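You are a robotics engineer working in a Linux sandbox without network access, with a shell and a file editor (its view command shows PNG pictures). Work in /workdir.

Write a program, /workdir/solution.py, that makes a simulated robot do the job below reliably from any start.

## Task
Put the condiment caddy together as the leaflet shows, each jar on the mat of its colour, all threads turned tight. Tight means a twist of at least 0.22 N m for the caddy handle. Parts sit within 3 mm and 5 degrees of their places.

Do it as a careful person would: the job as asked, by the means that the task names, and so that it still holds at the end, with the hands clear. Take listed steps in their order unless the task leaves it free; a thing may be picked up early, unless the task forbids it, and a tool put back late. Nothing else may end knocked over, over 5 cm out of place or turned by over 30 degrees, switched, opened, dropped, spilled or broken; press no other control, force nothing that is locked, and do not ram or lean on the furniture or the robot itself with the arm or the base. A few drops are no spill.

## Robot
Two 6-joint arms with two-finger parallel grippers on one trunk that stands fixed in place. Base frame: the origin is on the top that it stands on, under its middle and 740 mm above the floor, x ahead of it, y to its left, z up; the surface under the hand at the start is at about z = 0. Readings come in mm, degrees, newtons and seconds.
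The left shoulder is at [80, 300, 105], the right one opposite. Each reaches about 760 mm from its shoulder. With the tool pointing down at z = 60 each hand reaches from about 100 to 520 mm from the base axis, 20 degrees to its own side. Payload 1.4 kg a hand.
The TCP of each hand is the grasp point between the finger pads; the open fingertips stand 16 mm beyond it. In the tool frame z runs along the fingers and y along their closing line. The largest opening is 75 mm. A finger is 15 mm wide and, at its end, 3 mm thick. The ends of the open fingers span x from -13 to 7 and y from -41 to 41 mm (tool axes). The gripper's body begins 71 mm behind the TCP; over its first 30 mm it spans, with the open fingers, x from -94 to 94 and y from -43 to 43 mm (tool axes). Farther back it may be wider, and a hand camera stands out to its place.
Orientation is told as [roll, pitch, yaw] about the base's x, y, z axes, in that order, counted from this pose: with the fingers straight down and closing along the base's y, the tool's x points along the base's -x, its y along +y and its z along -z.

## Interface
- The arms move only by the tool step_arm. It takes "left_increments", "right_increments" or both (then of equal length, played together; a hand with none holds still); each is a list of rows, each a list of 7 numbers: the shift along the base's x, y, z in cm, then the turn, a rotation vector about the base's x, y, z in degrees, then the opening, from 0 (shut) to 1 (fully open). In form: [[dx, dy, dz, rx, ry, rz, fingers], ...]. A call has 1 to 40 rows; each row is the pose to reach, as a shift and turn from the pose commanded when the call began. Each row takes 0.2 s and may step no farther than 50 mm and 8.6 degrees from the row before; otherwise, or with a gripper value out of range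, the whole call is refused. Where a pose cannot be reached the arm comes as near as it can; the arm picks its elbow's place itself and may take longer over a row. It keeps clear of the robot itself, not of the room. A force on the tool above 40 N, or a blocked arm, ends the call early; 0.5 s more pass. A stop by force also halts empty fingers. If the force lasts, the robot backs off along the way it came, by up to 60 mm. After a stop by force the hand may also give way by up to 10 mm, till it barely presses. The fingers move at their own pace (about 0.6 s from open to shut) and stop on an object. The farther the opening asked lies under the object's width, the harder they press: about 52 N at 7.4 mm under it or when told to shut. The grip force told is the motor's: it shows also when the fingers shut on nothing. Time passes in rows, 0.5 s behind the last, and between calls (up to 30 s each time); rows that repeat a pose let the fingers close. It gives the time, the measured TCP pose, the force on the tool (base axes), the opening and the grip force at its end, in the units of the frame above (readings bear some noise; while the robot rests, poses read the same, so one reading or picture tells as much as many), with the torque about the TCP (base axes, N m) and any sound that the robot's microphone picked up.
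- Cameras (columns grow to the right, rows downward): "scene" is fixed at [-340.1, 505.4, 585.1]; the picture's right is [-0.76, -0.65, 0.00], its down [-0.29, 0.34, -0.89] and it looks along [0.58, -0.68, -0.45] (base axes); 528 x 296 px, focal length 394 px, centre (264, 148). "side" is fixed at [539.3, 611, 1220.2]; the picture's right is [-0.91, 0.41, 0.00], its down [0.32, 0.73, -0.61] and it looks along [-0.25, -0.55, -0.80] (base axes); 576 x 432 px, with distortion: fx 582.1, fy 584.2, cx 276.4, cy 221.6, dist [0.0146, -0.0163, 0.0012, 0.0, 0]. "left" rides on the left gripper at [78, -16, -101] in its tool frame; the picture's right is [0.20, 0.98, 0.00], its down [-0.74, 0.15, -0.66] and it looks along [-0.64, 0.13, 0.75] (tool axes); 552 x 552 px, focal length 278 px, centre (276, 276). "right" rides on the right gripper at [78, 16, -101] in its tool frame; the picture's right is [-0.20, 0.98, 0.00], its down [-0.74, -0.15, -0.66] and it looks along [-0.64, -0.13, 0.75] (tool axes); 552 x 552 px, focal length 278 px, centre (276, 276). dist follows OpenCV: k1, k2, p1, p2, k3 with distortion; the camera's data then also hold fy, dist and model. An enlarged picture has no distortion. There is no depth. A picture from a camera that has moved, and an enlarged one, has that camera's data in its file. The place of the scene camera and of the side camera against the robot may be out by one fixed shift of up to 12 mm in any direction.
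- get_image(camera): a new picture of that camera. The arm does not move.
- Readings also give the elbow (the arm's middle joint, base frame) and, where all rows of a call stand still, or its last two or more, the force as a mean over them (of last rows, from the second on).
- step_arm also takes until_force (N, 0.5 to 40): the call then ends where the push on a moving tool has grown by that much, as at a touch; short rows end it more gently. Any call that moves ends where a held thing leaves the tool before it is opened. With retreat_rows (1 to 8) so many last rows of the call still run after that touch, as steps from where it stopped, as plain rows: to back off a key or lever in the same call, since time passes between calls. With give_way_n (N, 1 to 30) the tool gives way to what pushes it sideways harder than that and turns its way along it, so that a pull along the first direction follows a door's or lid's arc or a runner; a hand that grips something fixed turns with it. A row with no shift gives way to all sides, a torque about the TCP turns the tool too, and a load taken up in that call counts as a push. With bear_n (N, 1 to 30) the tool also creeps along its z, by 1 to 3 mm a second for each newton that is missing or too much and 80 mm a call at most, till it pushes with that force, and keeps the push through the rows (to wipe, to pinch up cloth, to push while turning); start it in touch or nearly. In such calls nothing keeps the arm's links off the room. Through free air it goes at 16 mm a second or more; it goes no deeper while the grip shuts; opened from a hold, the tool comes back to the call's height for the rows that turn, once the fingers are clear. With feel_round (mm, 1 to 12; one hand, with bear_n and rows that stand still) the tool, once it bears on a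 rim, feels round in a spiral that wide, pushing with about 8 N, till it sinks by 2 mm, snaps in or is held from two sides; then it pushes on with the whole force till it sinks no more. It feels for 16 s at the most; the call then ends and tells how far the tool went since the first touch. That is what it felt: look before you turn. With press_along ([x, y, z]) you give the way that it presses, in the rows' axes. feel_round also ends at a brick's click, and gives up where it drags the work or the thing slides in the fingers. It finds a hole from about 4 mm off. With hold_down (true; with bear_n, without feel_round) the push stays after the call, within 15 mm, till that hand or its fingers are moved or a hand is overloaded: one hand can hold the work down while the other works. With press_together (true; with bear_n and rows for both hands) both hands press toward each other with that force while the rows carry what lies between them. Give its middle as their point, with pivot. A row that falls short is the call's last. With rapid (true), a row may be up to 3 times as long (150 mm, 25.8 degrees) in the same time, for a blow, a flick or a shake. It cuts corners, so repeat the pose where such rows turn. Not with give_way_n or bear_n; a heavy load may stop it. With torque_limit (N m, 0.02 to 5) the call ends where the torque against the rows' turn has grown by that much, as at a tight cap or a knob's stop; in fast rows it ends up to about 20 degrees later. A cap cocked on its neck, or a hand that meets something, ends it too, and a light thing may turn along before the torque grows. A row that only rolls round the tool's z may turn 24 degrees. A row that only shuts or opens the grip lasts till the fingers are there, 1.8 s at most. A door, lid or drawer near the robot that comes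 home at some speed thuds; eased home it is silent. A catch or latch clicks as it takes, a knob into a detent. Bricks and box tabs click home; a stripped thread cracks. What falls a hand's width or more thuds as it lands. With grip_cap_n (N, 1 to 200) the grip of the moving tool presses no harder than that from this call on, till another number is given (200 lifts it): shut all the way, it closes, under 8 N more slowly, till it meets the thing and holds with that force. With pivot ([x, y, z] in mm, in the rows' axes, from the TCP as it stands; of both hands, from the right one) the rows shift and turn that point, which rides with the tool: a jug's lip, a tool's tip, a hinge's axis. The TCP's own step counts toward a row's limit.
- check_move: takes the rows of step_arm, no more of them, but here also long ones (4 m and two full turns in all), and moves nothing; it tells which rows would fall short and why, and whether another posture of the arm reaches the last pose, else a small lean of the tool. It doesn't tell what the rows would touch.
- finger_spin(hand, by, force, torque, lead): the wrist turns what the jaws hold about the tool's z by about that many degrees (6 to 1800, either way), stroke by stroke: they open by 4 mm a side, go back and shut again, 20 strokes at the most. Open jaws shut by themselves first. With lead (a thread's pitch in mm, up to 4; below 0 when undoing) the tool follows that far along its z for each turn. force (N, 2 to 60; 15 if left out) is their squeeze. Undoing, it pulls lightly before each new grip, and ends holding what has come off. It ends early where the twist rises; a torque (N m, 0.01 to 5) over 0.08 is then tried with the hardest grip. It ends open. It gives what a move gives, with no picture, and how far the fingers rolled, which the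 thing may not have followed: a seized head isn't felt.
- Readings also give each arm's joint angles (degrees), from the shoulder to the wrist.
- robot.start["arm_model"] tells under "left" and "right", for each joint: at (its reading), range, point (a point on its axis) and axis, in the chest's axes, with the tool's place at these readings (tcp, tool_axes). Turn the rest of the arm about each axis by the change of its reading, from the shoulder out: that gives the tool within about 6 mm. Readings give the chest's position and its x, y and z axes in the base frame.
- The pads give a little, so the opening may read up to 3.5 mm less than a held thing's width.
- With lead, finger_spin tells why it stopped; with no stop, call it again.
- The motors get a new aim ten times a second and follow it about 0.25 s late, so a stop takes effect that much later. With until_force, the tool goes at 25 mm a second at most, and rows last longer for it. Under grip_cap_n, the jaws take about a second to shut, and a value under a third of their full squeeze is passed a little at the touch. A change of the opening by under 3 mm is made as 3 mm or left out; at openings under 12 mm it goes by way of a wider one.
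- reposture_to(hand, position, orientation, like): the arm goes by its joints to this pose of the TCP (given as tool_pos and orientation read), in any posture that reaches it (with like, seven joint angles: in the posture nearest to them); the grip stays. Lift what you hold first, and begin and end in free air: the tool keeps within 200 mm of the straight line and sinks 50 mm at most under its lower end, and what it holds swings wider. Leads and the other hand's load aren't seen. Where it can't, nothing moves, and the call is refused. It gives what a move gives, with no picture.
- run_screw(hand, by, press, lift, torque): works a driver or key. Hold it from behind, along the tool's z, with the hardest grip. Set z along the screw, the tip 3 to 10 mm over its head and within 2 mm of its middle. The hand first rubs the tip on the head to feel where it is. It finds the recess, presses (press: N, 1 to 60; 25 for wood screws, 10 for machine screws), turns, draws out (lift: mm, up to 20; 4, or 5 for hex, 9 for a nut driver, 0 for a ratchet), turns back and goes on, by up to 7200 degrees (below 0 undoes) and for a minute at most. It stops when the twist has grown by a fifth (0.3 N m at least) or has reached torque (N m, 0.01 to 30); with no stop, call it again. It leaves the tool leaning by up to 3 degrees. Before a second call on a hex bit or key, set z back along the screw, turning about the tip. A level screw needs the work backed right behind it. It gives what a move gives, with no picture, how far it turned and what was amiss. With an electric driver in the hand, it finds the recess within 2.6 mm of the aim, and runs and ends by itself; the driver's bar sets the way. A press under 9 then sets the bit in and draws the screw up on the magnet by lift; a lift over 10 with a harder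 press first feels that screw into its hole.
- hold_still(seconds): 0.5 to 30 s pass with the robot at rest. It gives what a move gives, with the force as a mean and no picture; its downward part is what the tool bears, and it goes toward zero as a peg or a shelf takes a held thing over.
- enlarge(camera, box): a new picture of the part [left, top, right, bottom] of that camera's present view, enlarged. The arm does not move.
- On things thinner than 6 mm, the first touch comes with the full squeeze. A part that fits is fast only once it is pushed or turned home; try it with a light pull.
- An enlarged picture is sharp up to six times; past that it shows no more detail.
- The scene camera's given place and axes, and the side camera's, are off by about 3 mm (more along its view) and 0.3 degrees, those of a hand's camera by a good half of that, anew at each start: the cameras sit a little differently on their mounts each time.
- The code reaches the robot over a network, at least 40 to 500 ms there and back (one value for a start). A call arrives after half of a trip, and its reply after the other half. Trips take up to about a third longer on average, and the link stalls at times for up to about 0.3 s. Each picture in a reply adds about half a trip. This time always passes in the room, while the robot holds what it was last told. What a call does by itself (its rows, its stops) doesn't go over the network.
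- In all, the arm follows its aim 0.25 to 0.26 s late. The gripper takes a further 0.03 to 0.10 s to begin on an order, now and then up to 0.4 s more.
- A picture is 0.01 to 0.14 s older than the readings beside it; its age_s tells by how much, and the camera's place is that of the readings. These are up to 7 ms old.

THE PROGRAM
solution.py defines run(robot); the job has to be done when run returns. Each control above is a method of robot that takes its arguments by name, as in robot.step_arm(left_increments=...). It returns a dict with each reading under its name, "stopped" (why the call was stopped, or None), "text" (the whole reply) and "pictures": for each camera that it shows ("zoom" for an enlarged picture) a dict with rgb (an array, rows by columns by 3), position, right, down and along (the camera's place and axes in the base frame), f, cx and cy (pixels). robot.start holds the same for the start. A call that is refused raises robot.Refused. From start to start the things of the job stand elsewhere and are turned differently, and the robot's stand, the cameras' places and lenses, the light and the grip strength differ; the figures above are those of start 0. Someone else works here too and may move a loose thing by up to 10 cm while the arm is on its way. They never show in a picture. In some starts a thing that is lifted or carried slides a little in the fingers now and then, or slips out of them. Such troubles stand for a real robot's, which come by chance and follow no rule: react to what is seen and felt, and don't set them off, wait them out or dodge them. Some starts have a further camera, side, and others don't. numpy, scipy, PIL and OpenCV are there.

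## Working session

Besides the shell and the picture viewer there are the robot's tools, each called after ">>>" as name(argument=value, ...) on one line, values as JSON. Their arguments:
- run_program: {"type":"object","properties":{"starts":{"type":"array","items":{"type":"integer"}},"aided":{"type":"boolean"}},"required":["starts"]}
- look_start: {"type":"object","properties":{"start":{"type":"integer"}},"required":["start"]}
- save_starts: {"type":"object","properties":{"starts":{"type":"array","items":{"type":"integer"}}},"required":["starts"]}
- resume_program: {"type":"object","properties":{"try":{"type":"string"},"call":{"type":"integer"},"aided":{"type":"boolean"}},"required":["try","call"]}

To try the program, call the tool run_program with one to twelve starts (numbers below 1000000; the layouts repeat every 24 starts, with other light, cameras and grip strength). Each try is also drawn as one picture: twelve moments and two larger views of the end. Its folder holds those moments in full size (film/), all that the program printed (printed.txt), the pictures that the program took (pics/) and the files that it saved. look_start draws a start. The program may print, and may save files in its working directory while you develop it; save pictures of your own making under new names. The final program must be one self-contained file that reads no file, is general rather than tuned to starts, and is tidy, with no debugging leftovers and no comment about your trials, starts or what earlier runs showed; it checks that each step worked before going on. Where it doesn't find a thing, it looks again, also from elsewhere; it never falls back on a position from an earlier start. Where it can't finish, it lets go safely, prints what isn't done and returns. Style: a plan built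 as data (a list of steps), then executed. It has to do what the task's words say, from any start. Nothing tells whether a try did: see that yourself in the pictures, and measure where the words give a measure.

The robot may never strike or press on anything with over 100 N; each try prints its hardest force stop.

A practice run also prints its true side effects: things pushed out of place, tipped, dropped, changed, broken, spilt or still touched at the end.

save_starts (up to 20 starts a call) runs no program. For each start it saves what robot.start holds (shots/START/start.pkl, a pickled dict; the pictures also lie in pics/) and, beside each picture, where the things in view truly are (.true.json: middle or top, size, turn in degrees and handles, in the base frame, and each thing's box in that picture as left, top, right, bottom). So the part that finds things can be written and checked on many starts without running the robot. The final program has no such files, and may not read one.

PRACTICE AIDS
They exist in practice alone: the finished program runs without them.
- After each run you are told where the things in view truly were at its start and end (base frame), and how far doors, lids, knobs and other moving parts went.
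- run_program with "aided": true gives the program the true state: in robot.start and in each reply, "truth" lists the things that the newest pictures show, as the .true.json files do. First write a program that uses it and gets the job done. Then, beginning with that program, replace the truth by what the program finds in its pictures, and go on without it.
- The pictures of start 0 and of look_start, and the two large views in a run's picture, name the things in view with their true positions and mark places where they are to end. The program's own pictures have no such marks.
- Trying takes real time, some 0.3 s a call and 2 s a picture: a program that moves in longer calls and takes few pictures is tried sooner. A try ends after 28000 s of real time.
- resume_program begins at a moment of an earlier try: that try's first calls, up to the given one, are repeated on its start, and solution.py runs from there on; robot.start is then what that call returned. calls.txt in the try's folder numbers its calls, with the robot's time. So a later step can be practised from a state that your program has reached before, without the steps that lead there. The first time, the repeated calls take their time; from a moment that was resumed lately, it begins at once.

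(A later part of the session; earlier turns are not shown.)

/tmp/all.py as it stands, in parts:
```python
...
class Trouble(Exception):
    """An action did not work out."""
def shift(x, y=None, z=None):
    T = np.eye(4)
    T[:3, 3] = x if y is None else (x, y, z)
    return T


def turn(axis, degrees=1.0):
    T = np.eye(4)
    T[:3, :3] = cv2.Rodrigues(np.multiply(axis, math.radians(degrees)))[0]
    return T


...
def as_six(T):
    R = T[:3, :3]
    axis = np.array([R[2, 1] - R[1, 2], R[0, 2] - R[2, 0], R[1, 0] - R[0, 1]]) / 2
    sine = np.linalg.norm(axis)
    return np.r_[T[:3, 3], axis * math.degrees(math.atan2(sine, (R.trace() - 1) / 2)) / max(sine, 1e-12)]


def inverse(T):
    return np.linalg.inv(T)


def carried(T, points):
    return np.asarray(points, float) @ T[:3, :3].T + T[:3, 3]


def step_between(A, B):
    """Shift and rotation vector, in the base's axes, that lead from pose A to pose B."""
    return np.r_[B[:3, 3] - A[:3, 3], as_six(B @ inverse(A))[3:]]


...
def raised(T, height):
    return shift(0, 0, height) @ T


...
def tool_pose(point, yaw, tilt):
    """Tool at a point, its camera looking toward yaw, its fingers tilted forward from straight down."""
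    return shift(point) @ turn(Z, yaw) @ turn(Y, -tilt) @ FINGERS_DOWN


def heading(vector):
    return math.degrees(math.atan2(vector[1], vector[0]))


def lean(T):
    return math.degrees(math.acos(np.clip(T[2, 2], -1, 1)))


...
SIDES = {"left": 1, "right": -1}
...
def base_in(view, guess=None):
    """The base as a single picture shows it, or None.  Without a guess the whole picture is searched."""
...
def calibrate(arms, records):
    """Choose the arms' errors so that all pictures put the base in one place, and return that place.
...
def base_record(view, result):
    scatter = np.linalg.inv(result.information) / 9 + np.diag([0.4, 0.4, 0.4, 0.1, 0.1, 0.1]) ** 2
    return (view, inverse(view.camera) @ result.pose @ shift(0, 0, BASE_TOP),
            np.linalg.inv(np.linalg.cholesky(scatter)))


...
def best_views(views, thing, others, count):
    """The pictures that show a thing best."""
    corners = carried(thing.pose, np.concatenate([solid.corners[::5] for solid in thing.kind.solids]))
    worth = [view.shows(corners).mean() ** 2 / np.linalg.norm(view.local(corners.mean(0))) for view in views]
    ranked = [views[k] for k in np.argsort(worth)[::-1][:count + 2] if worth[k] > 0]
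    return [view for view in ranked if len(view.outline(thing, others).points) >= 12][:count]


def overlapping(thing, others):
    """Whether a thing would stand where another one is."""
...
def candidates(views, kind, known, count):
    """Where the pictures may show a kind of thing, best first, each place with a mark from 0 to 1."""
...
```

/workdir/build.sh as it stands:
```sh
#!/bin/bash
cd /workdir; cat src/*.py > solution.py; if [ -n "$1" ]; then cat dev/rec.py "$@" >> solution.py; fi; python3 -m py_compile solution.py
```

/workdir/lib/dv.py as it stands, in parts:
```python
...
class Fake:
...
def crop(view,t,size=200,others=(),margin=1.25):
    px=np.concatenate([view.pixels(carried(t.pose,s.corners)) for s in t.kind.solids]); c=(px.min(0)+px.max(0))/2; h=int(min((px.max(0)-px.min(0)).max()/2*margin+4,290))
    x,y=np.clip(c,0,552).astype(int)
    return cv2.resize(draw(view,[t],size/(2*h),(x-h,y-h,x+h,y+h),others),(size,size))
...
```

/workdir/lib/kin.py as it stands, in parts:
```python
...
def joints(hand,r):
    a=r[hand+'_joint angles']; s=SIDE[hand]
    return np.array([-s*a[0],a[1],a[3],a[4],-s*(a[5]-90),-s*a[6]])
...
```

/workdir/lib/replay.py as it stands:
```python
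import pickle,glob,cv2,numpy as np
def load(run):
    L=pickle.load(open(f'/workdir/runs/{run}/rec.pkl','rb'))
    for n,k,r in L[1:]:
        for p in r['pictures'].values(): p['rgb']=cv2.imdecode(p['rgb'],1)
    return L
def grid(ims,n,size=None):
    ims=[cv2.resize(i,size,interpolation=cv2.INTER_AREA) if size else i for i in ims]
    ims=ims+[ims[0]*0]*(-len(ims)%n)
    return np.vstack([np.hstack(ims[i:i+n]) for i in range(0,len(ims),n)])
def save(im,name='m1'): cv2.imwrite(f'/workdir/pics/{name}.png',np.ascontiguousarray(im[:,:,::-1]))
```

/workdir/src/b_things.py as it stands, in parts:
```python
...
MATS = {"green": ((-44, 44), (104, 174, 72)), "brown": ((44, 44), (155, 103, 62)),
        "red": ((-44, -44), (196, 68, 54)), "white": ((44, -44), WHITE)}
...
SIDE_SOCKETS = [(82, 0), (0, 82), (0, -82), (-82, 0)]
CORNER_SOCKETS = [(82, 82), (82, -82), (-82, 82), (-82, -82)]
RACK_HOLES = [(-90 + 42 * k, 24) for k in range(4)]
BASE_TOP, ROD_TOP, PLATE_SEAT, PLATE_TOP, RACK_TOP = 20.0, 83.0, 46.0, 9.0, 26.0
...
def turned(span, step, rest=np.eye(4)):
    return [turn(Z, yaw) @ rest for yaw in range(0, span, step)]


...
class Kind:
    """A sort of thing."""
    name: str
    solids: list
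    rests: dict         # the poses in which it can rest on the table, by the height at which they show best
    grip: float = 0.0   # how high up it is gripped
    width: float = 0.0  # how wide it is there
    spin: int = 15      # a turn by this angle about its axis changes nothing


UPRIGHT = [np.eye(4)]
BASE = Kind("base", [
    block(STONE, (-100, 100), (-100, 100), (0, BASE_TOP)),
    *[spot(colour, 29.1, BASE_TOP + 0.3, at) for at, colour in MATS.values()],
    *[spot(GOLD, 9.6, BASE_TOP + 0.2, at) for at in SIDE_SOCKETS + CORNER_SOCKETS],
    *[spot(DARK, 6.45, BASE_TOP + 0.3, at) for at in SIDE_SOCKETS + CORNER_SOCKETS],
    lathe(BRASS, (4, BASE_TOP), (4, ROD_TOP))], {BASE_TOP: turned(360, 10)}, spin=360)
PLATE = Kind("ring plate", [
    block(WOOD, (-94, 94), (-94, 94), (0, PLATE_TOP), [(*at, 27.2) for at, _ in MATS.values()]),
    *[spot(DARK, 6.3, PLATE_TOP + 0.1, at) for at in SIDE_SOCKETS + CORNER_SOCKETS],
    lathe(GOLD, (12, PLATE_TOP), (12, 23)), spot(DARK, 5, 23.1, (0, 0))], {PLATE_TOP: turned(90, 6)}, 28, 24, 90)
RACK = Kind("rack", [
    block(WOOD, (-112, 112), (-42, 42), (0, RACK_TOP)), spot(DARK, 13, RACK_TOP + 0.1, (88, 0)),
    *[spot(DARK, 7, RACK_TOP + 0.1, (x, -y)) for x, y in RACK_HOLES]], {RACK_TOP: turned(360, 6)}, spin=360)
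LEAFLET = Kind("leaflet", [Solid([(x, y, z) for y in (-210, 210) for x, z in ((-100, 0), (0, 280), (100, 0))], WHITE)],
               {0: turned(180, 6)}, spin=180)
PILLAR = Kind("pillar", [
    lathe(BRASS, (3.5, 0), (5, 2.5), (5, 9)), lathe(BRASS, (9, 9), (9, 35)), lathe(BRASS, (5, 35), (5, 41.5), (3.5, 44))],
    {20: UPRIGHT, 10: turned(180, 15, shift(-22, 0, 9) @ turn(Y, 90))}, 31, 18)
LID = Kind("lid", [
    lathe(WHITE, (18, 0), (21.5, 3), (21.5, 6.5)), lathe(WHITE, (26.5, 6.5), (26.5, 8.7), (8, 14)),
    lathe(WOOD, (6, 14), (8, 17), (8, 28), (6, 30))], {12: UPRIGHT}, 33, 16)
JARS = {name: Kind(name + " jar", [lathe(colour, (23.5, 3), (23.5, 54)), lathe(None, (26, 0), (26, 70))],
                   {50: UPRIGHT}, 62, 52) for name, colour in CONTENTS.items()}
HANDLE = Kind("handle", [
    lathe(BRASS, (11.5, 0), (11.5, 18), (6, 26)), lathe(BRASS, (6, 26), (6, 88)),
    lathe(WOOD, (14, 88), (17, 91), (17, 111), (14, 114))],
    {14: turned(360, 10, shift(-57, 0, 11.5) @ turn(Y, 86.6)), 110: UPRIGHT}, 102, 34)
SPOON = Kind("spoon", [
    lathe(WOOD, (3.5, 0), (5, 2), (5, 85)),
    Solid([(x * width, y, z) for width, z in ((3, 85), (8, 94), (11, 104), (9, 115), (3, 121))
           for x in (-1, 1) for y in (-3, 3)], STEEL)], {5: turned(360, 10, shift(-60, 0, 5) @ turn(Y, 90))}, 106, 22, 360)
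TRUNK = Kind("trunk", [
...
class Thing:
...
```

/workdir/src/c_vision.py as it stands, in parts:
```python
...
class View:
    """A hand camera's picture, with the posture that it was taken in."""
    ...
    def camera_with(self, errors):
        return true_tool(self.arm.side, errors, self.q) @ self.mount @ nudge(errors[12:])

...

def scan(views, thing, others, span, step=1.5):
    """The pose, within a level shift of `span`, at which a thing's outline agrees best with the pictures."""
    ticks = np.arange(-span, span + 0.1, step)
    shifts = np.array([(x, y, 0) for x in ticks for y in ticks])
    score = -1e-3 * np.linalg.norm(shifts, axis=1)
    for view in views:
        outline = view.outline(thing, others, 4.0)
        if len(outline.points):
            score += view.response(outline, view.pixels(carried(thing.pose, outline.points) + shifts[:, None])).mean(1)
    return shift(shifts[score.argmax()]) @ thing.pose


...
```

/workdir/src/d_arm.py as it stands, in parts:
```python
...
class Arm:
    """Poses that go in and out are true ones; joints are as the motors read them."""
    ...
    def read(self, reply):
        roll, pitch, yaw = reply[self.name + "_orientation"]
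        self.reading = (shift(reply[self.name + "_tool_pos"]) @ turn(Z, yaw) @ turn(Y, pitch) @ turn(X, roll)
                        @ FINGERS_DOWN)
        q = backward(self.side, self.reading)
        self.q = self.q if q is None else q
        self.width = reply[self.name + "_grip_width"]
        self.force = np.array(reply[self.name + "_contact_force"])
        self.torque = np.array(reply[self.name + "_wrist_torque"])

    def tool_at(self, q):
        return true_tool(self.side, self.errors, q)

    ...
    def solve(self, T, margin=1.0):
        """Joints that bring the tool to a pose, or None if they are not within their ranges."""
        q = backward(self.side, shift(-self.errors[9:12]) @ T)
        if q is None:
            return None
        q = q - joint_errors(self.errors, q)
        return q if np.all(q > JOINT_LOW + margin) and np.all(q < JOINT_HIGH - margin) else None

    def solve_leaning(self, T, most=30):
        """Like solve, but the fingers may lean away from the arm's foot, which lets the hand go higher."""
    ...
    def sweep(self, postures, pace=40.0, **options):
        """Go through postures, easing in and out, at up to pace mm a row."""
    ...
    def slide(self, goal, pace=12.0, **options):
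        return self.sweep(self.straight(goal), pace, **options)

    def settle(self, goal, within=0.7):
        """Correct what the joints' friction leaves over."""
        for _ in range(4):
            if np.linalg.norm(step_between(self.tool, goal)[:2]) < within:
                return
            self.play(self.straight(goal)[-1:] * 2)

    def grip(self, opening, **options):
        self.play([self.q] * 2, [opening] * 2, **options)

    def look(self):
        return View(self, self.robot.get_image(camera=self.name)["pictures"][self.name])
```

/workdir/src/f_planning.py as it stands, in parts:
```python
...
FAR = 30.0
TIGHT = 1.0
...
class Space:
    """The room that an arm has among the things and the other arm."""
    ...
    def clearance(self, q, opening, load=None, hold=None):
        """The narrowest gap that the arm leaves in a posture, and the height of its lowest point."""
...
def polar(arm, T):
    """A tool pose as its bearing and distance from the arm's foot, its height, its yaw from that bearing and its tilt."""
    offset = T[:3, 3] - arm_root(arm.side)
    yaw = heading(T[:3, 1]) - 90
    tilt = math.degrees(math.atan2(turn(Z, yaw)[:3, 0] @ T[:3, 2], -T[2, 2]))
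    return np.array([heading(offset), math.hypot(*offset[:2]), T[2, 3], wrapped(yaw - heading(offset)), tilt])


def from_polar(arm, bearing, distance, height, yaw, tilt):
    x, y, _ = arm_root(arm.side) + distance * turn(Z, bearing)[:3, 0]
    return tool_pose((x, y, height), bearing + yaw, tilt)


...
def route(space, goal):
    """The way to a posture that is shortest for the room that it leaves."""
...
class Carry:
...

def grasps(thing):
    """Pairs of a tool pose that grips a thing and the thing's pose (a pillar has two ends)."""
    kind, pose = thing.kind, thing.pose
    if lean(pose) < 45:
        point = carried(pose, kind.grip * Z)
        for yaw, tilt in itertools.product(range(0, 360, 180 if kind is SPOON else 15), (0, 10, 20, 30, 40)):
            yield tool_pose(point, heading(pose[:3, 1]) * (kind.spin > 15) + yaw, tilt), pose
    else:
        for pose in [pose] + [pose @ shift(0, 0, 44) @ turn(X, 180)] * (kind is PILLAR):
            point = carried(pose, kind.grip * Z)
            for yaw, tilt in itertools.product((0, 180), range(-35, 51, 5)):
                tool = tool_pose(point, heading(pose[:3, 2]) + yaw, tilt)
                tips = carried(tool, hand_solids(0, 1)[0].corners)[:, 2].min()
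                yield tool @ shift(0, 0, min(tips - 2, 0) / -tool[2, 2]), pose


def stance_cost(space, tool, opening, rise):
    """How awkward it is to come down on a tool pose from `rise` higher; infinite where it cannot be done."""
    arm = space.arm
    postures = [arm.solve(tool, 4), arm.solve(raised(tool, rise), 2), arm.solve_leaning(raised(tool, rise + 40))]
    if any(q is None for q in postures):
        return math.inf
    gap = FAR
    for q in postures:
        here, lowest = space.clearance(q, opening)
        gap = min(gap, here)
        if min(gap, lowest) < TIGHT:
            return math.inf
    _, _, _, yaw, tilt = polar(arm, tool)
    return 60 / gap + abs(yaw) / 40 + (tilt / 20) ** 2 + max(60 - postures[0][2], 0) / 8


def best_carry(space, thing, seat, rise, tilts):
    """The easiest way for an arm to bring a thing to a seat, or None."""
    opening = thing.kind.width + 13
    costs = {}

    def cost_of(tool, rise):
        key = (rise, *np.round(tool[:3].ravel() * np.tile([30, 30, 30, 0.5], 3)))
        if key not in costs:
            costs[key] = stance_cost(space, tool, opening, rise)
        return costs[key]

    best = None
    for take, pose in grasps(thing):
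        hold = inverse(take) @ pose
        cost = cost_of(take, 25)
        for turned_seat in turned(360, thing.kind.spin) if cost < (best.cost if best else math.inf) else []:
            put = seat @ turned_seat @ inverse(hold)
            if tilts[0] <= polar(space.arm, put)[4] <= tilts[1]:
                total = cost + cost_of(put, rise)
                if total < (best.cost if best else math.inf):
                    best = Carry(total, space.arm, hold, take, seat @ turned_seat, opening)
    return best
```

```bash
cd /workdir && python3 - <<'E'
s=open('src/b_things.py').read()
s=s.replace("# how high up it is gripped","# how far down on it the fingertips reach")
s=s.replace("turned(90, 6)}, 28, 24, 90)","turned(90, 6)}, 11.5, 24, 90)").replace("turn(Y, 90))}, 31, 18)","turn(Y, 90))}, 15, 18)").replace("{12: UPRIGHT}, 33, 16)","{12: UPRIGHT}, 16, 16)").replace("{50: UPRIGHT}, 62, 52)","{50: UPRIGHT}, 43, 52)").replace("110: UPRIGHT}, 102, 34)","110: UPRIGHT}, 88, 34)").replace("turn(Y, 90))}, 106, 22, 360)","turn(Y, 90))}, 93, 22, 360)")
open('src/b_things.py','w').write(s)
s=open('src/f_planning.py').read()
a=s.index('def grasps'); b=s.index('def stance_cost')
s=s[:a]+'''def gripping(point, yaw, tilt, floor):
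    """The tool pose that has its pads over a point and its fingertips down at a height."""
    tool = tool_pose(point, yaw, tilt) @ shift(0, 0, -8)
    return raised(tool, floor - carried(tool, [(7, 0, 16), (-5, 0, 16)])[:, 2].min())


def grasps(thing):
    """Pairs of a tool pose that grips a thing and the thing's pose (a lying pillar has two)."""
    kind, pose = thing.kind, thing.pose
    if lean(pose) < 45:
        point = carried(pose, kind.grip * Z)
        for tilt, yaw in itertools.product((0, 10, 20, 30, 40), range(0, 360, 180 if kind is SPOON else 15)):
            yield gripping(point, heading(pose[:3, 1]) * (kind.spin > 15) + yaw, tilt, point[2]), pose
    else:
        for pose in [pose] + [pose @ shift(0, 0, 44) @ turn(X, 180)] * (kind is PILLAR):
            point = carried(pose, (kind.grip + 13) * Z)
            for tilt, yaw in itertools.product(range(-35, 56, 5), (0, 180)):
                yield gripping(point, heading(pose[:3, 2]) + yaw, tilt, max(point[2] - 13, 2)), pose


'''+s[b:]
a=s.index('def stance_cost'); b=s.index('def best_carry')
s=s[:a]+'''def stance_cost(space, tool, opening, rise):
    """How awkward it is to come down on a tool pose from `rise` higher; infinite where it cannot be done."""
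    arm = space.arm
    postures = [arm.solve(tool, 4), arm.solve(raised(tool, rise), 2), arm.solve_leaning(raised(tool, rise + 30))]
    if any(q is None for q in postures):
        return math.inf
    gap = FAR
    for q in postures:
        here, lowest = space.clearance(q, opening)
        gap = min(gap, here)
        if min(gap, lowest) < TIGHT:
            return math.inf
    _, _, _, yaw, tilt = polar(arm, tool)
    return 15 / gap + abs(yaw) / 60 + (tilt / 20) ** 2 + max(60 - postures[0][2], 0) / 8


'''+s[b:]
s=s.replace('''def best_carry(space, thing, seat, rise, tilts):
    """The easiest way for an arm to bring a thing to a seat, or None."""
    opening = thing.kind.width + 13
''','''def best_carry(space, thing, seat, rise, tilts):
    """The easiest way for an arm to bring a thing to a seat, or None."""
    opening = thing.kind.width + 13
''').replace("cost = cost_of(take, 25)","cost = cost_of(take, 25) + abs(polar(space.arm, take)[4]) / 100")
open('src/f_planning.py','w').write(s)

s=open('src/c_vision.py').read()
s=s.replace('''def scan(views, thing, others, span, step=1.5):
    """The pose, within a level shift of `span`, at which a thing's outline agrees best with the pictures."""
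    ticks = np.arange(-span, span + 0.1, step)
    shifts = np.array([(x, y, 0) for x in ticks for y in ticks])
''','''def scan(views, thing, others, span, axes=(X, Y)):
    """The pose, shifted by up to `span` along two axes, at which a thing's outline agrees best with the pictures."""
    shifts = np.array(list(itertools.product(np.arange(-span, span + 0.1), repeat=2))) @ axes
''')
open('src/c_vision.py','w').write(s)

s=open('src/d_arm.py').read()
s=s.replace('''_wrist_torque"])
''','''_wrist_torque"])
        if self.load:
            self.load.pose = self.tool @ self.hold
''')
open('src/d_arm.py','w').write(s)
E
cat > src/g_job.py <<'E'


# ---------------------------------------------------------------- the work

SURVEY = [(-65, 1), (-30, 1), (5, 1), (40, 1), (75, 1), (60, -1), (25, -1), (-10, -1), (-45, -1), (-75, -1)]
CALIBRATION = [(150, 0, 15), (135, 60, 10), (125, 105, 0), (170, 0, 40), (135, -60, 10), (125, -105, 0)]
STOCK = [(LEAFLET, 1), (PLATE, 1), (RACK, 1), (HANDLE, 1), (LID, 4), *[(jar, 1) for jar in JARS.values()], (PILLAR, 4)]
IN_HAND = np.array([3, 1.5, 3, 1, 4, 3])
SURE = 0.35


@dataclass
class Step:
    """Put a part on its seat, which is given on the base.  It first meets the caddy `sink` above that."""
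    text: str
    kind: Kind
    seat: np.ndarray
    sink: float


def parked(arm):
    return np.array([70.0 * arm.side, 0, 75, 84, 0, 0])


class Job:
    def __init__(self, robot):
        self.arms = [Arm(robot, name) for name in SIDES]
        self.things = []
        self.caddy = []

    # ------------------------------------------------------------ moving

    def other(self, arm):
        return self.arms[1 - self.arms.index(arm)]

    def others(self, thing):
        return [each for each in self.things if each is not thing]

    def space(self, arm):
        return Space(arm, self.other(arm), self.others(arm.load))

    def go(self, arm, posture):
        if posture is None:
            raise Trouble(f"the {arm.name} arm cannot reach its goal")
        stopped = arm.sweep(route(self.space(arm), posture), 30 if arm.load else 45)
        if stopped:
            raise Trouble(f"the {arm.name} arm was stopped on its way: {stopped}")

    def park(self, arm):
        if np.abs(arm.q - parked(arm)).max() > 3:
            self.go(arm, parked(arm))

    def lower(self, arm, goal, force=8):
        """Go down to a pose, gently.  Returns how far short of it the tool stays."""
        for push in (force, force + 4):
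            stopped = arm.slide(goal, 4, until_force=push)
            if not stopped or arm.tool[2, 3] - goal[2, 3] < 1.5:
                break
        return arm.tool[2, 3] - goal[2, 3]

    # ------------------------------------------------------------ looking

    def survey(self):
        """Pictures of the whole table from high above it."""
        views = []
        for arm in self.arms:
            arm.opening = 0
            for number, (swing, way) in enumerate(SURVEY):
                posture = np.array([swing * arm.side, 5, 75, 84, 25 * way * arm.side, -100.0 * way * arm.side])
                if number == 0:
                    self.park(self.other(arm))
                    self.go(arm, posture)
                else:
                    arm.sweep([posture], 45)
                views.append(arm.look())
        return views

    def take_stock(self):
        for arm in self.arms:
            arm.opening = 0
            arm.sweep([arm.solve_leaning(raised(arm.tool, height)) for height in (40, 80, 120)] + [parked(arm)])
        views = self.survey()
        records = [base_record(view, found) for view in views for found in [base_in(view)] if found]
        base = Thing(BASE, calibrate(self.arms, records))
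        self.things, self.caddy = [base], [base]
        for view in views:
            view.camera = view.camera_with(view.arm.errors)
        for kind, count in STOCK:
            for mark, thing in candidates(views, kind, self.things, count):
                if mark > SURE and count and not overlapping(thing, self.things):
                    self.things.append(thing)
                    count -= 1
        rack = next(thing for thing in self.things if thing.kind is RACK)
        self.things += [Thing(SPOON, rack.pose @ shift(x, y, 8)) for x, y in RACK_HOLES]
        for arm in self.arms[::-1]:
            self.park(self.other(arm))
            bearing, distance = polar(arm, base.pose)[:2]
            for height, yaw, tilt in CALIBRATION:
                for nearer in range(0, 250, 40):
                    posture = arm.solve_leaning(from_polar(arm, bearing, distance - nearer, height, yaw, tilt), 10)
                    if posture is not None and self.space(arm).clearance(posture, 0)[0] > 20:
                        self.go(arm, posture)
                        view = arm.look()
                        found = base_in(view, base.pose)
                        records += [base_record(view, found)] if found else []
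                        break
        base.pose = calibrate(self.arms, records)
        for view in views:
            view.camera = view.camera_with(view.arm.errors)
        for thing in self.things[1:]:
            if thing.kind is not SPOON:
                thing.pose = fit(best_views(views, thing, self.others(thing), 4), thing, self.others(thing)).pose
        for spoon, (x, y) in zip(self.things[-4:], RACK_HOLES):
            spoon.pose = rack.pose @ shift(x, y, 8)

    def refresh(self, view, thing, span=10):
        """Correct a thing's pose by a picture."""
        others = self.others(thing)
        result = fit([view], thing, others, start=scan([view], thing, others, span))
        if result.quality < SURE:
            raise Trouble(f"the {thing.kind.name} is not where it was")
        thing.pose = result.pose

    def refresh_caddy(self, view):
        guide = next((thing for thing in self.caddy if thing.kind is PLATE), self.caddy[0])
        before = guide.pose
        self.refresh(view, guide)
        for thing in self.caddy:
            if thing is not guide:
                thing.pose = guide.pose @ inverse(before) @ thing.pose

    def refresh_hold(self, view):
        arm = view.arm
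        others, tool = self.others(arm.load), arm.tool
        result = fit([view], arm.load, others, IN_HAND, frame=tool, start=scan([view], arm.load, others, 6, tool[:3, [0, 2]].T))
        if result.quality < SURE:
            raise Trouble(f"the {arm.load.kind.name} is not seen in the hand")
        arm.hold, arm.load.pose = inverse(tool) @ result.pose, result.pose

    # ------------------------------------------------------------ handling

    def take(self, thing, carry):
        arm = carry.arm
        self.park(self.other(arm))
        arm.opening = carry.opening
        grasp = inverse(thing.pose) @ carry.take
        self.go(arm, arm.solve_leaning(raised(carry.take, 55)))
        self.refresh(arm.look(), thing)
        arm.sweep([arm.solve_leaning(raised(thing.pose @ grasp, height)) for height in (40, 25)], 15)
        arm.settle(raised(thing.pose @ grasp, 25), 1.2)
        if self.lower(arm, thing.pose @ grasp) > 3:
            raise Trouble(f"the fingers do not get round the {thing.kind.name}")
        self.refresh(arm.look(), thing, 4)
        arm.settle(thing.pose @ grasp, 1.0)
        arm.grip(0)
        if abs(arm.width - thing.kind.width + 1.5) > 4:
            raise Trouble(f"the grip on the {thing.kind.name} failed")
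        arm.load, arm.hold = thing, inverse(arm.tool) @ thing.pose @ grasp @ carry.hold
        arm.hold[1, 3] -= carried(arm.hold, (thing.kind.grip + 8) * Z)[1]
        arm.slide(raised(arm.tool, 24), 8)
        self.refresh_hold(arm.look())

    def put(self, carry, sink):
        arm, base = carry.arm, self.caddy[0]
        seat = inverse(base.pose) @ carry.place

        def goal(height):
            return raised(base.pose @ seat @ inverse(arm.hold), height)

        self.go(arm, arm.solve_leaning(goal(sink + 22)))
        for height in (sink + 5, sink + 2):
            view = arm.look()
            self.refresh_hold(view)
            self.refresh_caddy(view)
            arm.slide(goal(height), 6)
            arm.settle(goal(height), 0.5)
        if self.lower(arm, goal(-1)) > 3.5:
            raise Trouble(f"the {arm.load.kind.name} does not go in")
        thing, arm.load = arm.load, None
        arm.grip(carry.opening)
        arm.sweep([arm.solve_leaning(raised(arm.tool, height)) for height in (15, 30, 45, 60)], 15)
        return thing

    def do(self, step):
        seat = self.caddy[0].pose @ step.seat
        loose = [thing for thing in self.things if thing.kind is step.kind and thing not in self.caddy]
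        carries = [(best_carry(self.space(arm), thing, seat, step.sink + 8, (-5, 45)), thing) for thing in loose for arm in self.arms]
        carries = [pair for pair in carries if pair[0]]
        if not carries:
            raise Trouble("no grasp")
        carry, thing = min(carries, key=lambda pair: pair[0].cost)
        self.take(thing, carry)
        self.put(carry, step.sink)
        thing.pose = self.caddy[0].pose @ step.seat
        self.caddy.append(thing)
        view = carry.arm.look()
        self.refresh_caddy(view)
        self.refresh(view, thing, 4)


PLAN = [
    *[Step(f"pillar {n}", PILLAR, shift(x, y, BASE_TOP - 9), 9) for n, (x, y) in enumerate(SIDE_SOCKETS, 1)],
    Step("ring plate", PLATE, shift(0, 0, PLATE_SEAT), ROD_TOP - PLATE_SEAT),
    *[Step(f"{name} jar", JARS[name], shift(x, y, BASE_TOP), 35) for name, ((x, y), _) in MATS.items()],
    *[Step(f"lid on the {name} jar", LID, shift(x, y, BASE_TOP + 63.5), 6.5) for name, ((x, y), _) in MATS.items()],
    *[Step(f"spoon {n}", SPOON, shift(x, y, 10), 45) for n, (x, y) in enumerate(CORNER_SOCKETS, 1)],
]
E
cat > dev/rec.py <<'E'


# ---- dev only
import pickle, time, traceback
np.set_printoptions(precision=1, suppress=True, linewidth=170)
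EV=[]; REC=[None]
def ev(*a):
    s=' '.join(str(x) for x in a); EV.append(s); print(f'[{REC[0].n}]',s)
class Rec:
    def __init__(s, robot):
        s.r=robot; s.start=robot.start; s.Refused=robot.Refused; s.log=[('start',{},robot.start)]; s.n=0; s.fits=[]; REC[0]=s; s.truth=None
    def __getattr__(s,name):
        def f(**k):
            s.n+=1
            r=getattr(s.r,name)(**k)
            c=dict(r); c['pictures']={n:{**p,'rgb':cv2.imencode('.png',p['rgb'])[1]} for n,p in r.get('pictures',{}).items()}
            s.log.append((name,k,c)); s.last=r; return r
        return f
    def dump(s): pickle.dump(s.log,open('rec.pkl','wb')); pickle.dump(s.fits,open('fits.pkl','wb'))
_vi=View.__init__
def _view(s,arm,p):
    _vi(s,arm,p); s.n=REC[0].n; s.width=arm.width; s.reading=arm.reading
View.__init__=_view
_fit=fit; QUIET=[True]
def fit(views,thing,others=(),*a,**k):
    r=_fit(views,thing,others,*a,**k)
    if len(views)==1 and not QUIET[0]:
        v=views[0]; fr=k.get('frame'); held=thing is v.arm.load
        fr=shift(thing.pose[:3,3]) if fr is None else fr
        REC[0].fits.append(dict(n=v.n,arm=v.arm.name,camera=v.camera,kind=thing.kind.name,prior=thing.pose,pose=r.pose,q=r.quality,held=held,tool=v.arm.tool_at(v.q),others=[(o.kind.name,o.pose) for o in others]))
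        ev(f'  fit#{len(REC[0].fits)-1}',thing.kind.name,'held' if held else '','q%.2f'%r.quality,'moved',as_six(inverse(fr)@r.pose@inverse(thing.pose)@fr),'at',r.pose[:3,3])
    return r
_play=Arm.play
def _p(s,joints,openings=None,**o):
    w=s.width; r=_play(s,joints,openings,**o)
    if not QUIET[0] or r:
        ev('   ',s.name[0],len(joints),'rows',o or '','at',s.tool[:3,3],'miss',step_between(s.tool_at(joints[-1]),s.tool),'F',s.force,'w%.1f'%s.width,r or '')
    return r
Arm.play=_p
E
cat > dev/t1.py <<'E'
def run(robot):
    robot=Rec(robot); job=Job(robot)
    try:
        t=time.time(); job.take_stock(); ev('stock',time.time()-t)
        for a in job.arms: ev(a.errors)
        for t in job.things: ev(t.kind.name,t.pose[:3,3],round(heading(t.pose[:3,0])),round(lean(t.pose)))
        QUIET[0]=False
        for step in PLAN:
            ev('STEP',step.text); job.do(step)
    except Exception: traceback.print_exc(); ev(traceback.format_exc()[-400:])
    robot.dump()
E
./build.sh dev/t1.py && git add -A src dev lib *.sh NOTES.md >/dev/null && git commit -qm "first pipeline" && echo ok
```

```text
bash: git: command not found
```

>>> run_program(starts=[0], aided=true)

```text
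start 0: the program ran to its end; ended at 281 s after 109 calls; force stops 0; side effects: caddy leg is still touched; picture: runs/012_start0/film.png
truly, at the start (base frame, mm): caddy base middle [318.0, -266.0, 42.0], turned 1.0 degrees; ring plate middle [491.0, 63.0, 12.0], turned -71.0 degrees; brass pillar middle [187.0, -257.0, 22.0], turned -134.0 degrees; condiment spoon middle [404.0, -420.0, 69.0], turned -90.0 degrees; chilli flake jar middle [110.0, -533.0, 35.0], turned 102.0 degrees; jar lid middle [369.0, -741.0, 15.0], turned 48.0 degrees; brass pillar middle [241.0, -418.0, 22.0], turned 95.0 degrees; condiment spoon middle [404.0, -462.0, 69.0], turned -90.0 degrees; sugar jar middle [168.0, 82.0, 35.0], turned -160.0 degrees; jar lid middle [207.0, 249.0, 15.0], turned 147.0 degrees; brass pillar middle [313.0, -404.0, 22.0], turned -60.0 degrees; condiment spoon middle [404.0, -504.0, 69.0], turned -90.0 degrees; fish sauce jar middle [257.0, -71.0, 35.0], turned -120.0 degrees; jar lid middle [269.0, 87.0, 15.0], turned -106.0 degrees; brass pillar middle [381.0, -667.0, 22.0], turned 85.0 degrees; condiment spoon middle [404.0, -546.0, 69.0], turned -90.0 degrees
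truly, at the end (base frame, mm): caddy base middle [318.0, -266.0, 42.0], turned 1.0 degrees; ring plate middle [491.0, 63.0, 12.0], turned -71.0 degrees; brass pillar middle [323.0, -183.0, 44.0], turned -98.0 degrees; condiment spoon middle [404.0, -420.0, 69.0], turned -90.0 degrees; chilli flake jar middle [110.0, -533.0, 35.0], turned 102.0 degrees; jar lid middle [369.0, -741.0, 15.0], turned 48.0 degrees; brass pillar middle [400.0, -265.0, 35.0], turned 120.0 degrees; condiment spoon middle [404.0, -462.0, 69.0], turned -90.0 degrees; sugar jar middle [168.0, 82.0, 35.0], turned -160.0 degrees; jar lid middle [207.0, 249.0, 15.0], turned 147.0 degrees; brass pillar middle [313.0, -404.0, 22.0], turned -60.0 degrees; condiment spoon middle [404.0, -504.0, 69.0], turned -90.0 degrees; fish sauce jar middle [257.0, -71.0, 35.0], turned -120.0 degrees; jar lid middle [269.0, 87.0, 15.0], turned -106.0 degrees; brass pillar middle [381.0, -667.0, 22.0], turned 85.0 degrees; condiment spoon middle [404.0, -546.0, 69.0], turned -90.0 degrees
0.4 0.4] w31.0 
[96]     r 2 rows  at [ 186.  -255.8   28.2] miss [-0.1  0.  -0.  -0.  -0.  -0.2] F [0.3 1.1 0. ] w17.0 
[97]     r 6 rows  at [ 184.3 -255.6   49.8] miss [-1.7  0.3 -2.4 -0.   0.2 -0.1] F [-0.9 -0.5 -1.7] w17.0 
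[98]   fit#11 pillar held q1.00 moved [-0.6 -0.  -0.1  0.1 -0.7  0. ] at [ 185.5 -256.1   20.1]
[99]     r 12 rows  at [ 316.5 -186.    74.4] miss [ 1.9 -1.9  2.5  0.3 -0.4 -0.5] F [1.3 0.3 0.6] w17.0 
[100]   fit#12 pillar held q1.00 moved [ 0.2  0.2  0.5  0.  -0.4 -0. ] at [ 317.8 -185.4   44.2]
[100]   fit#13 base  q0.97 moved [-0.1 -0.2 -0.3  0.2  0.3  0. ] at [ 317.3 -265.9   -0.1]
[101]     r 6 rows  at [ 314.9 -183.6   55.7] miss [-0.   1.   0.3 -0.1  0.   0.4] F [-0.6 -0.3  1.7] w17.0 
[102]     r 2 rows  at [ 314.9 -184.9   54.3] miss [-0.  -0.3 -1.1 -0.1  0.1  0.2] F [-1.1 -0.4 -0.7] w17.0 
[103]   fit#14 pillar held q0.91 moved [ 4.9  0.4  4.9 -0.  -2.7  0.1] at [ 312.  -185.    19.5]
[103]   fit#15 base  q0.97 moved [ 0.  -0.8  0.1  0.   0.  -0.3] at [ 317.3 -266.7    0. ]
[104]     r 4 rows  at [ 319.3 -183.1   57.1] miss [-1.2  1.1 -0.  -0.2 -0.   0.2] F [-3.7 -0.7 -1.1] w17.0 
[105]     r 2 rows  at [ 320.2 -185.    57.1] miss [-0.4 -0.7 -0.   0.  -0.  -0.4] F [-1.6 -0.2 -1.1] w17.0 
[106]     r 2 rows  at [ 320.1 -184.6   57.1] miss [-0.5 -0.3 -0.   0.  -0.  -0.1] F [ 0.2 -0.7 -0.5] w17.0 
[107]     r 2 rows  at [ 321.6 -184.2   57.3] miss [ 1.   0.1  0.3  0.  -0.1 -0. ] F [-0.9 -0.7 -0.8] w17.0 
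[108]     r 2 rows  at [ 320.8 -183.7   56.5] miss [ 0.3  0.6 -0.6  0.1  0.2  0.5] F [1.9 1.8 0. ] w17.0 
[109]     r 5 rows {'until_force': 8} at [ 322.8 -184.3   50.5] miss [ 2.2 -0.   5.5  0.2 -0.3  0.1] F [2.2 1.  3.8] w17.0 
Traceback (most recent call last):
  File "solution.py", line 1208, in run
    ev('STEP',step.text); job.do(step)
                          ~~~~~~^^^^^^
  File "solution.py", line 1146, in do
    self.put(carry, step.sink)
    ~~~~~~~~^^^^^^^^^^^^^^^^^^
  File "solution.py", line 1131, in put
    raise Trouble(f"the {arm.load.kind.name} does not go in")
<run_path>.Trouble: the pillar does not go in
[109] aceback (most recent call last):
  File "solution.py", line 1208, in run
    ev('STEP',step.text); job.do(step)
                          ~~~~~~^^^^^^
  File "solution.py", line 1146, in do
    self.put(carry, step.sink)
    ~~~~~~~~^^^^^^^^^^^^^^^^^^
  File "solution.py", line 1131, in put
    raise Trouble(f"the {arm.load.kind.name} does not go in")
<run_path>.Trouble: the pillar does not go in
```

```bash
cd /workdir && head -c 9000 runs/012_start0/printed.txt | cut -c1-190; cat >> lib/dv.py <<'E'
KINDS={k.name:k for k in [BASE,PLATE,RACK,HANDLE,LID,PILLAR,SPOON,LEAFLET,*JARS.values()]}
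_cache={}
def fit_view(run,i):
    if run not in _cache: _cache[run]=(pickle.load(open(f'/workdir/runs/{run}/rec.pkl','rb')),pickle.load(open(f'/workdir/runs/{run}/fits.pkl','rb')))
    L,F=_cache[run]; f=F[i]; n=f['n']; p=dict(L[n][2]['pictures'][f['arm']]); p['rgb']=cv2.imdecode(p['rgb'],1)
    while 'left_tool_pos' not in L[n][2]: n-=1
    a=Arm(Fake(L[n][2]),f['arm']); v=View(a,p); v.camera=f['camera']; v.tool=f['tool']
    return v,Thing(KINDS[f['kind']],f['pose']),[Thing(KINDS[k],p) for k,p in f['others']],f
def show_fits(run,ids,size=330,cols=5,margin=1.3):
    ims=[]
    for i in ids:
        v,t,o,f=fit_view(run,i); im=crop(v,t,size,o,margin); cv2.putText(im,f"{i} q{f['q']:.2f}",(3,14),0,.5,(0,255,255)); ims.append(im)
    save(grid(ims,cols))
E
timeout 100 python3 -c "
import sys; sys.path.insert(0,'lib')
from dv import *
show_fits('012_start0',[0,1,2,3,5,8,10,11,12,14],margin=1.8)"
```

```text
[68] stock 195.43679237365723
[68] [  0.1   0.1  -0.4  -2.5   0.4  -0.1   0.    0.    0.2 -11.9   1.1  -2.7  -1.3   1.   -3.5  -0.2  -0.1  -0.1]
[68] [-0.1 -0.6 -0.   0.8  0.2  0.5  0.   0.   0.3  4.2  0.4 -4.2  0.5  1.6 -1.4 -0.   0.  -0. ]
[68] base [ 317.7 -266.2    0. ] 1 0
[68] leaflet [ 560.4 -327.    -1.5] 1 0
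[68] ring plate [492.1  64.6  -3.2] 18 0
[68] rack [ 379.7 -509.8   -0.6] -90 0
[68] handle [ 213.6 -473.2   10. ] -51 87
[68] lid [270.1  89.1  -0.6] -4 0
[68] lid [207.5 252.7  -0.3] -1 0
[68] lid [ 367.6 -740.6    1.3] -3 0
[68] lid [ 509.7 -608.7    1.1] -9 0
[68] green jar [ 129.1 -446.3    1.2] -1 0
[68] brown jar [257.5 -71.1   0.6] 1 0
[68] red jar [ 110.3 -531.7   -1.3] 0 0
[68] white jar [169.   84.1  -0.9] -1 0
[68] pillar [ 187.1 -256.2   -1.3] -1 0
[68] pillar [ 241.  -417.4   -0.3] 0 0
[68] pillar [ 312.6 -403.6    0.1] -4 0
[68] pillar [ 379.8 -666.7    0.1] 1 0
[68] spoon [ 403.8 -419.9    7.3] -90 0
[68] spoon [ 403.8 -461.9    7.3] -90 0
[68] spoon [ 403.8 -503.9    7.3] -90 0
[68] spoon [ 403.7 -545.9    7.3] -90 0
[68] STEP pillar 1
[69]     l 39 rows  at [150.4 578.8 245.9] miss [-0.4 -1.9 -4.1  0.1 -0.5 -0.1] F [-0.1 -3.1 -4.4] w0.0 
[70]     r 9 rows  at [ 238.4 -417.3   90. ] miss [-1.4 -0.6  3.3  0.1 -0.1 -0.3] F [ 0.8 -1.7  2. ] w31.0 
[71]   fit#0 pillar  q0.98 moved [-0.9  0.5 -0.4 -0.  -0.   1.2] at [ 240.2 -416.9   -0.7]
[72]     r 5 rows  at [ 238.  -417.8   58.1] miss [-0.9 -1.6  1.9 -0.3 -0.3 -0.1] F [-0.3 -0.8  0.2] w31.0 
[73]     r 2 rows  at [ 239.2 -416.2   55.7] miss [ 0.3 -0.  -0.6  0.   0.1  0.3] F [-0.5 -0.6  1.1] w31.0 
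[74]     r 9 rows {'until_force': 8} at [ 239.5 -415.3   31.5] miss [ 0.6  0.9  0.2 -0.  -0.   0.3] F [-0.3 -0.6 -0.2] w31.0 
[75]   fit#1 pillar  q1.00 moved [ 0.4 -0.  -0.7 -0.  -0.   5.5] at [ 240.5 -416.9   -1.4]
[76]     r 2 rows  at [ 238.8 -416.2   28.6] miss [-0.4  0.1 -1.9  0.1  0.4 -0.5] F [ 1.4 -0.9  0.7] w31.0 
[77]     r 2 rows  at [ 239.  -416.    28.6] miss [ 0.2  0.2 -0.   0.2 -0.2  0.2] F [ 0.9 -0.5  0.2] w17.0 
[78]     r 6 rows  at [ 238.1 -414.2   49.9] miss [-0.9  1.7 -2.7  0.3  0.4  0.1] F [ 0.2  0.  -1.5] w17.0 
[79]   fit#2 pillar held q1.00 moved [-0.3 -0.4  0.2 -0.1 -0.2  0.3] at [ 239.8 -415.3   19.7]
[80]     r 15 rows  at [ 397.9 -266.9   77. ] miss [ 0.3 -2.4  4.9 -0.1 -0.8 -0.1] F [ 3.  -0.6  0.9] w17.0 
[81]   fit#3 pillar held q0.93 moved [ 0.1 -0.   0.3 -0.   0.2  0.1] at [ 400.3 -267.3   46.6]
[81]   fit#4 base  q0.95 moved [-0.4 -0.5 -0.  -0.  -0.1 -0.1] at [ 317.3 -266.7   -0. ]
[82]     r 6 rows  at [ 396.9 -264.9   55. ] miss [-0.2  0.1 -0.5 -0.1  0.1 -0.1] F [ 1.4 -0.9  0.7] w17.0 
[83]   fit#5 pillar held q0.91 moved [-0.3  0.9 -0.2 -0.1  0.7  0.1] at [ 398.9 -264.4   24.8]
[83]   fit#6 base  q0.90 moved [0.3 0.7 0.1 0.1 0.  0.2] at [ 317.6 -265.9    0. ]
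[84]     r 3 rows  at [ 397.6 -264.6   49.4] miss [ 0.4  0.5 -2.9 -0.1  0.5  0.1] F [ 0.5 -1.4  1. ] w17.0 
[85]     r 2 rows  at [ 397.  -264.8   49.8] miss [-0.2  0.3 -2.5 -0.1  0.4  0.1] F [1.6 0.5 0.1] w17.0 
[86]     r 5 rows {'until_force': 8} at [ 396.9 -265.1   43.2] miss [-0.3 -0.1  3.   0.  -0.4  0.1] F [ 1.7 -0.7 -0.8] w17.0 
[87]     r 2 rows  at [ 397.6 -265.4   43. ] miss [ 0.7 -0.3 -0.2  0.1 -0.2 -0.1] F [-0.5 -0.5  0.5] w31.0 
[88]     r 7 rows  at [ 398.  -265.1  100.3] miss [ 0.4  0.4 -2.7 -0.   0.1  0.1] F [ 0.2  0.2 -0.9] w31.0 
[89]   fit#7 base  q0.97 moved [-0.2  0.2  0.1 -0.  -0.1  0. ] at [ 317.4 -265.7    0.1]
[89]   fit#8 pillar  q0.93 moved [ 0.7 -0.1 -0.2  0.  -0.   4.8] at [ 400.  -264.3   11.2]
[89] STEP pillar 2
[90]     r 9 rows  at [ 187.9 -255.6   88.6] miss [ 0.8  0.6  3.9 -0.2 -0.4 -0. ] F [1.6 1.5 0.9] w31.0 
[91]   fit#9 pillar  q0.97 moved [-0.3 -0.1 -0.1 -0.   0.  -0.3] at [ 186.8 -256.3   -1.4]
[92]     r 5 rows  at [ 186.2 -257.    55. ] miss [-0.6 -0.7  0.4 -0.1 -0.1 -0.2] F [1.2 1.  1.5] w31.0 
[93]     r 9 rows {'until_force': 8} at [ 187.6 -256.    30.1] miss [ 0.9  0.3  0.5  0.1 -0.1  0.3] F [-0.2 -0.1  2.4] w31.0 
[94]   fit#10 pillar  q1.00 moved [-0.4 -0.1 -0.2  0.  -0.  -4.2] at [ 186.4 -256.3   -1.6]
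[95]     r 2 rows  at [ 186.1 -255.8   28.2] miss [-0.3  0.5 -1.2  0.1  0.3  0.2] F [0.6 0.4 0.4] w31.0 
[96]     r 2 rows  at [ 186.  -255.8   28.2] miss [-0.1  0.  -0.  -0.  -0.  -0.2] F [0.3 1.1 0. ] w17.0 
[97]     r 6 rows  at [ 184.3 -255.6   49.8] miss [-1.7  0.3 -2.4 -0.   0.2 -0.1] F [-0.9 -0.5 -1.7] w17.0 
[98]   fit#11 pillar held q1.00 moved [-0.6 -0.  -0.1  0.1 -0.7  0. ] at [ 185.5 -256.1   20.1]
[99]     r 12 rows  at [ 316.5 -186.    74.4] miss [ 1.9 -1.9  2.5  0.3 -0.4 -0.5] F [1.3 0.3 0.6] w17.0 
[100]   fit#12 pillar held q1.00 moved [ 0.2  0.2  0.5  0.  -0.4 -0. ] at [ 317.8 -185.4   44.2]
[100]   fit#13 base  q0.97 moved [-0.1 -0.2 -0.3  0.2  0.3  0. ] at [ 317.3 -265.9   -0.1]
[101]     r 6 rows  at [ 314.9 -183.6   55.7] miss [-0.   1.   0.3 -0.1  0.   0.4] F [-0.6 -0.3  1.7] w17.0 
[102]     r 2 rows  at [ 314.9 -184.9   54.3] miss [-0.  -0.3 -1.1 -0.1  0.1  0.2] F [-1.1 -0.4 -0.7] w17.0 
[103]   fit#14 pillar held q0.91 moved [ 4.9  0.4  4.9 -0.  -2.7  0.1] at [ 312.  -185.    19.5]
[103]   fit#15 base  q0.97 moved [ 0.  -0.8  0.1  0.   0.  -0.3] at [ 317.3 -266.7    0. ]
[104]     r 4 rows  at [ 319.3 -183.1   57.1] miss [-1.2  1.1 -0.  -0.2 -0.   0.2] F [-3.7 -0.7 -1.1] w17.0 
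[105]     r 2 rows  at [ 320.2 -185.    57.1] miss [-0.4 -0.7 -0.   0.  -0.  -0.4] F [-1.6 -0.2 -1.1] w17.0 
[106]     r 2 rows  at [ 320.1 -184.6   57.1] miss [-0.5 -0.3 -0.   0.  -0.  -0.1] F [ 0.2 -0.7 -0.5] w17.0 
[107]     r 2 rows  at [ 321.6 -184.2   57.3] miss [ 1.   0.1  0.3  0.  -0.1 -0. ] F [-0.9 -0.7 -0.8] w17.0 
[108]     r 2 rows  at [ 320.8 -183.7   56.5] miss [ 0.3  0.6 -0.6  0.1  0.2  0.5] F [1.9 1.8 0. ] w17.0 
[109]     r 5 rows {'until_force': 8} at [ 322.8 -184.3   50.5] miss [ 2.2 -0.   5.5  0.2 -0.3  0.1] F [2.2 1.  3.8] w17.0 
Traceback (most recent call last):
  File "solution.py", line 1208, in run
    ev('STEP',step.text); job.do(step)
                          ~~~~~~^^^^^^
  File "solution.py", line 1146, in do
    self.put(carry, step.sink)
    ~~~~~~~~^^^^^^^^^^^^^^^^^^
  File "solution.py", line 1131, in put
    raise Trouble(f"the {arm.load.kind.name} does not go in")
<run_path>.Trouble: the pillar does not go in
[109] aceback (most recent call last):
  File "solution.py", line 1208, in run
    ev('STEP',step.text); job.do(step)
                          ~~~~~~^^^^^^
  File "solution.py", line 1146, in do
    self.put(carry, step.sink)
    ~~~~~~~~^^^^^^^^^^^^^^^^^^
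  File "solution.py", line 1131, in put
    raise Trouble(f"the {arm.load.kind.name} does not go in")
<run_path>.Trouble: the pillar does not go in
```

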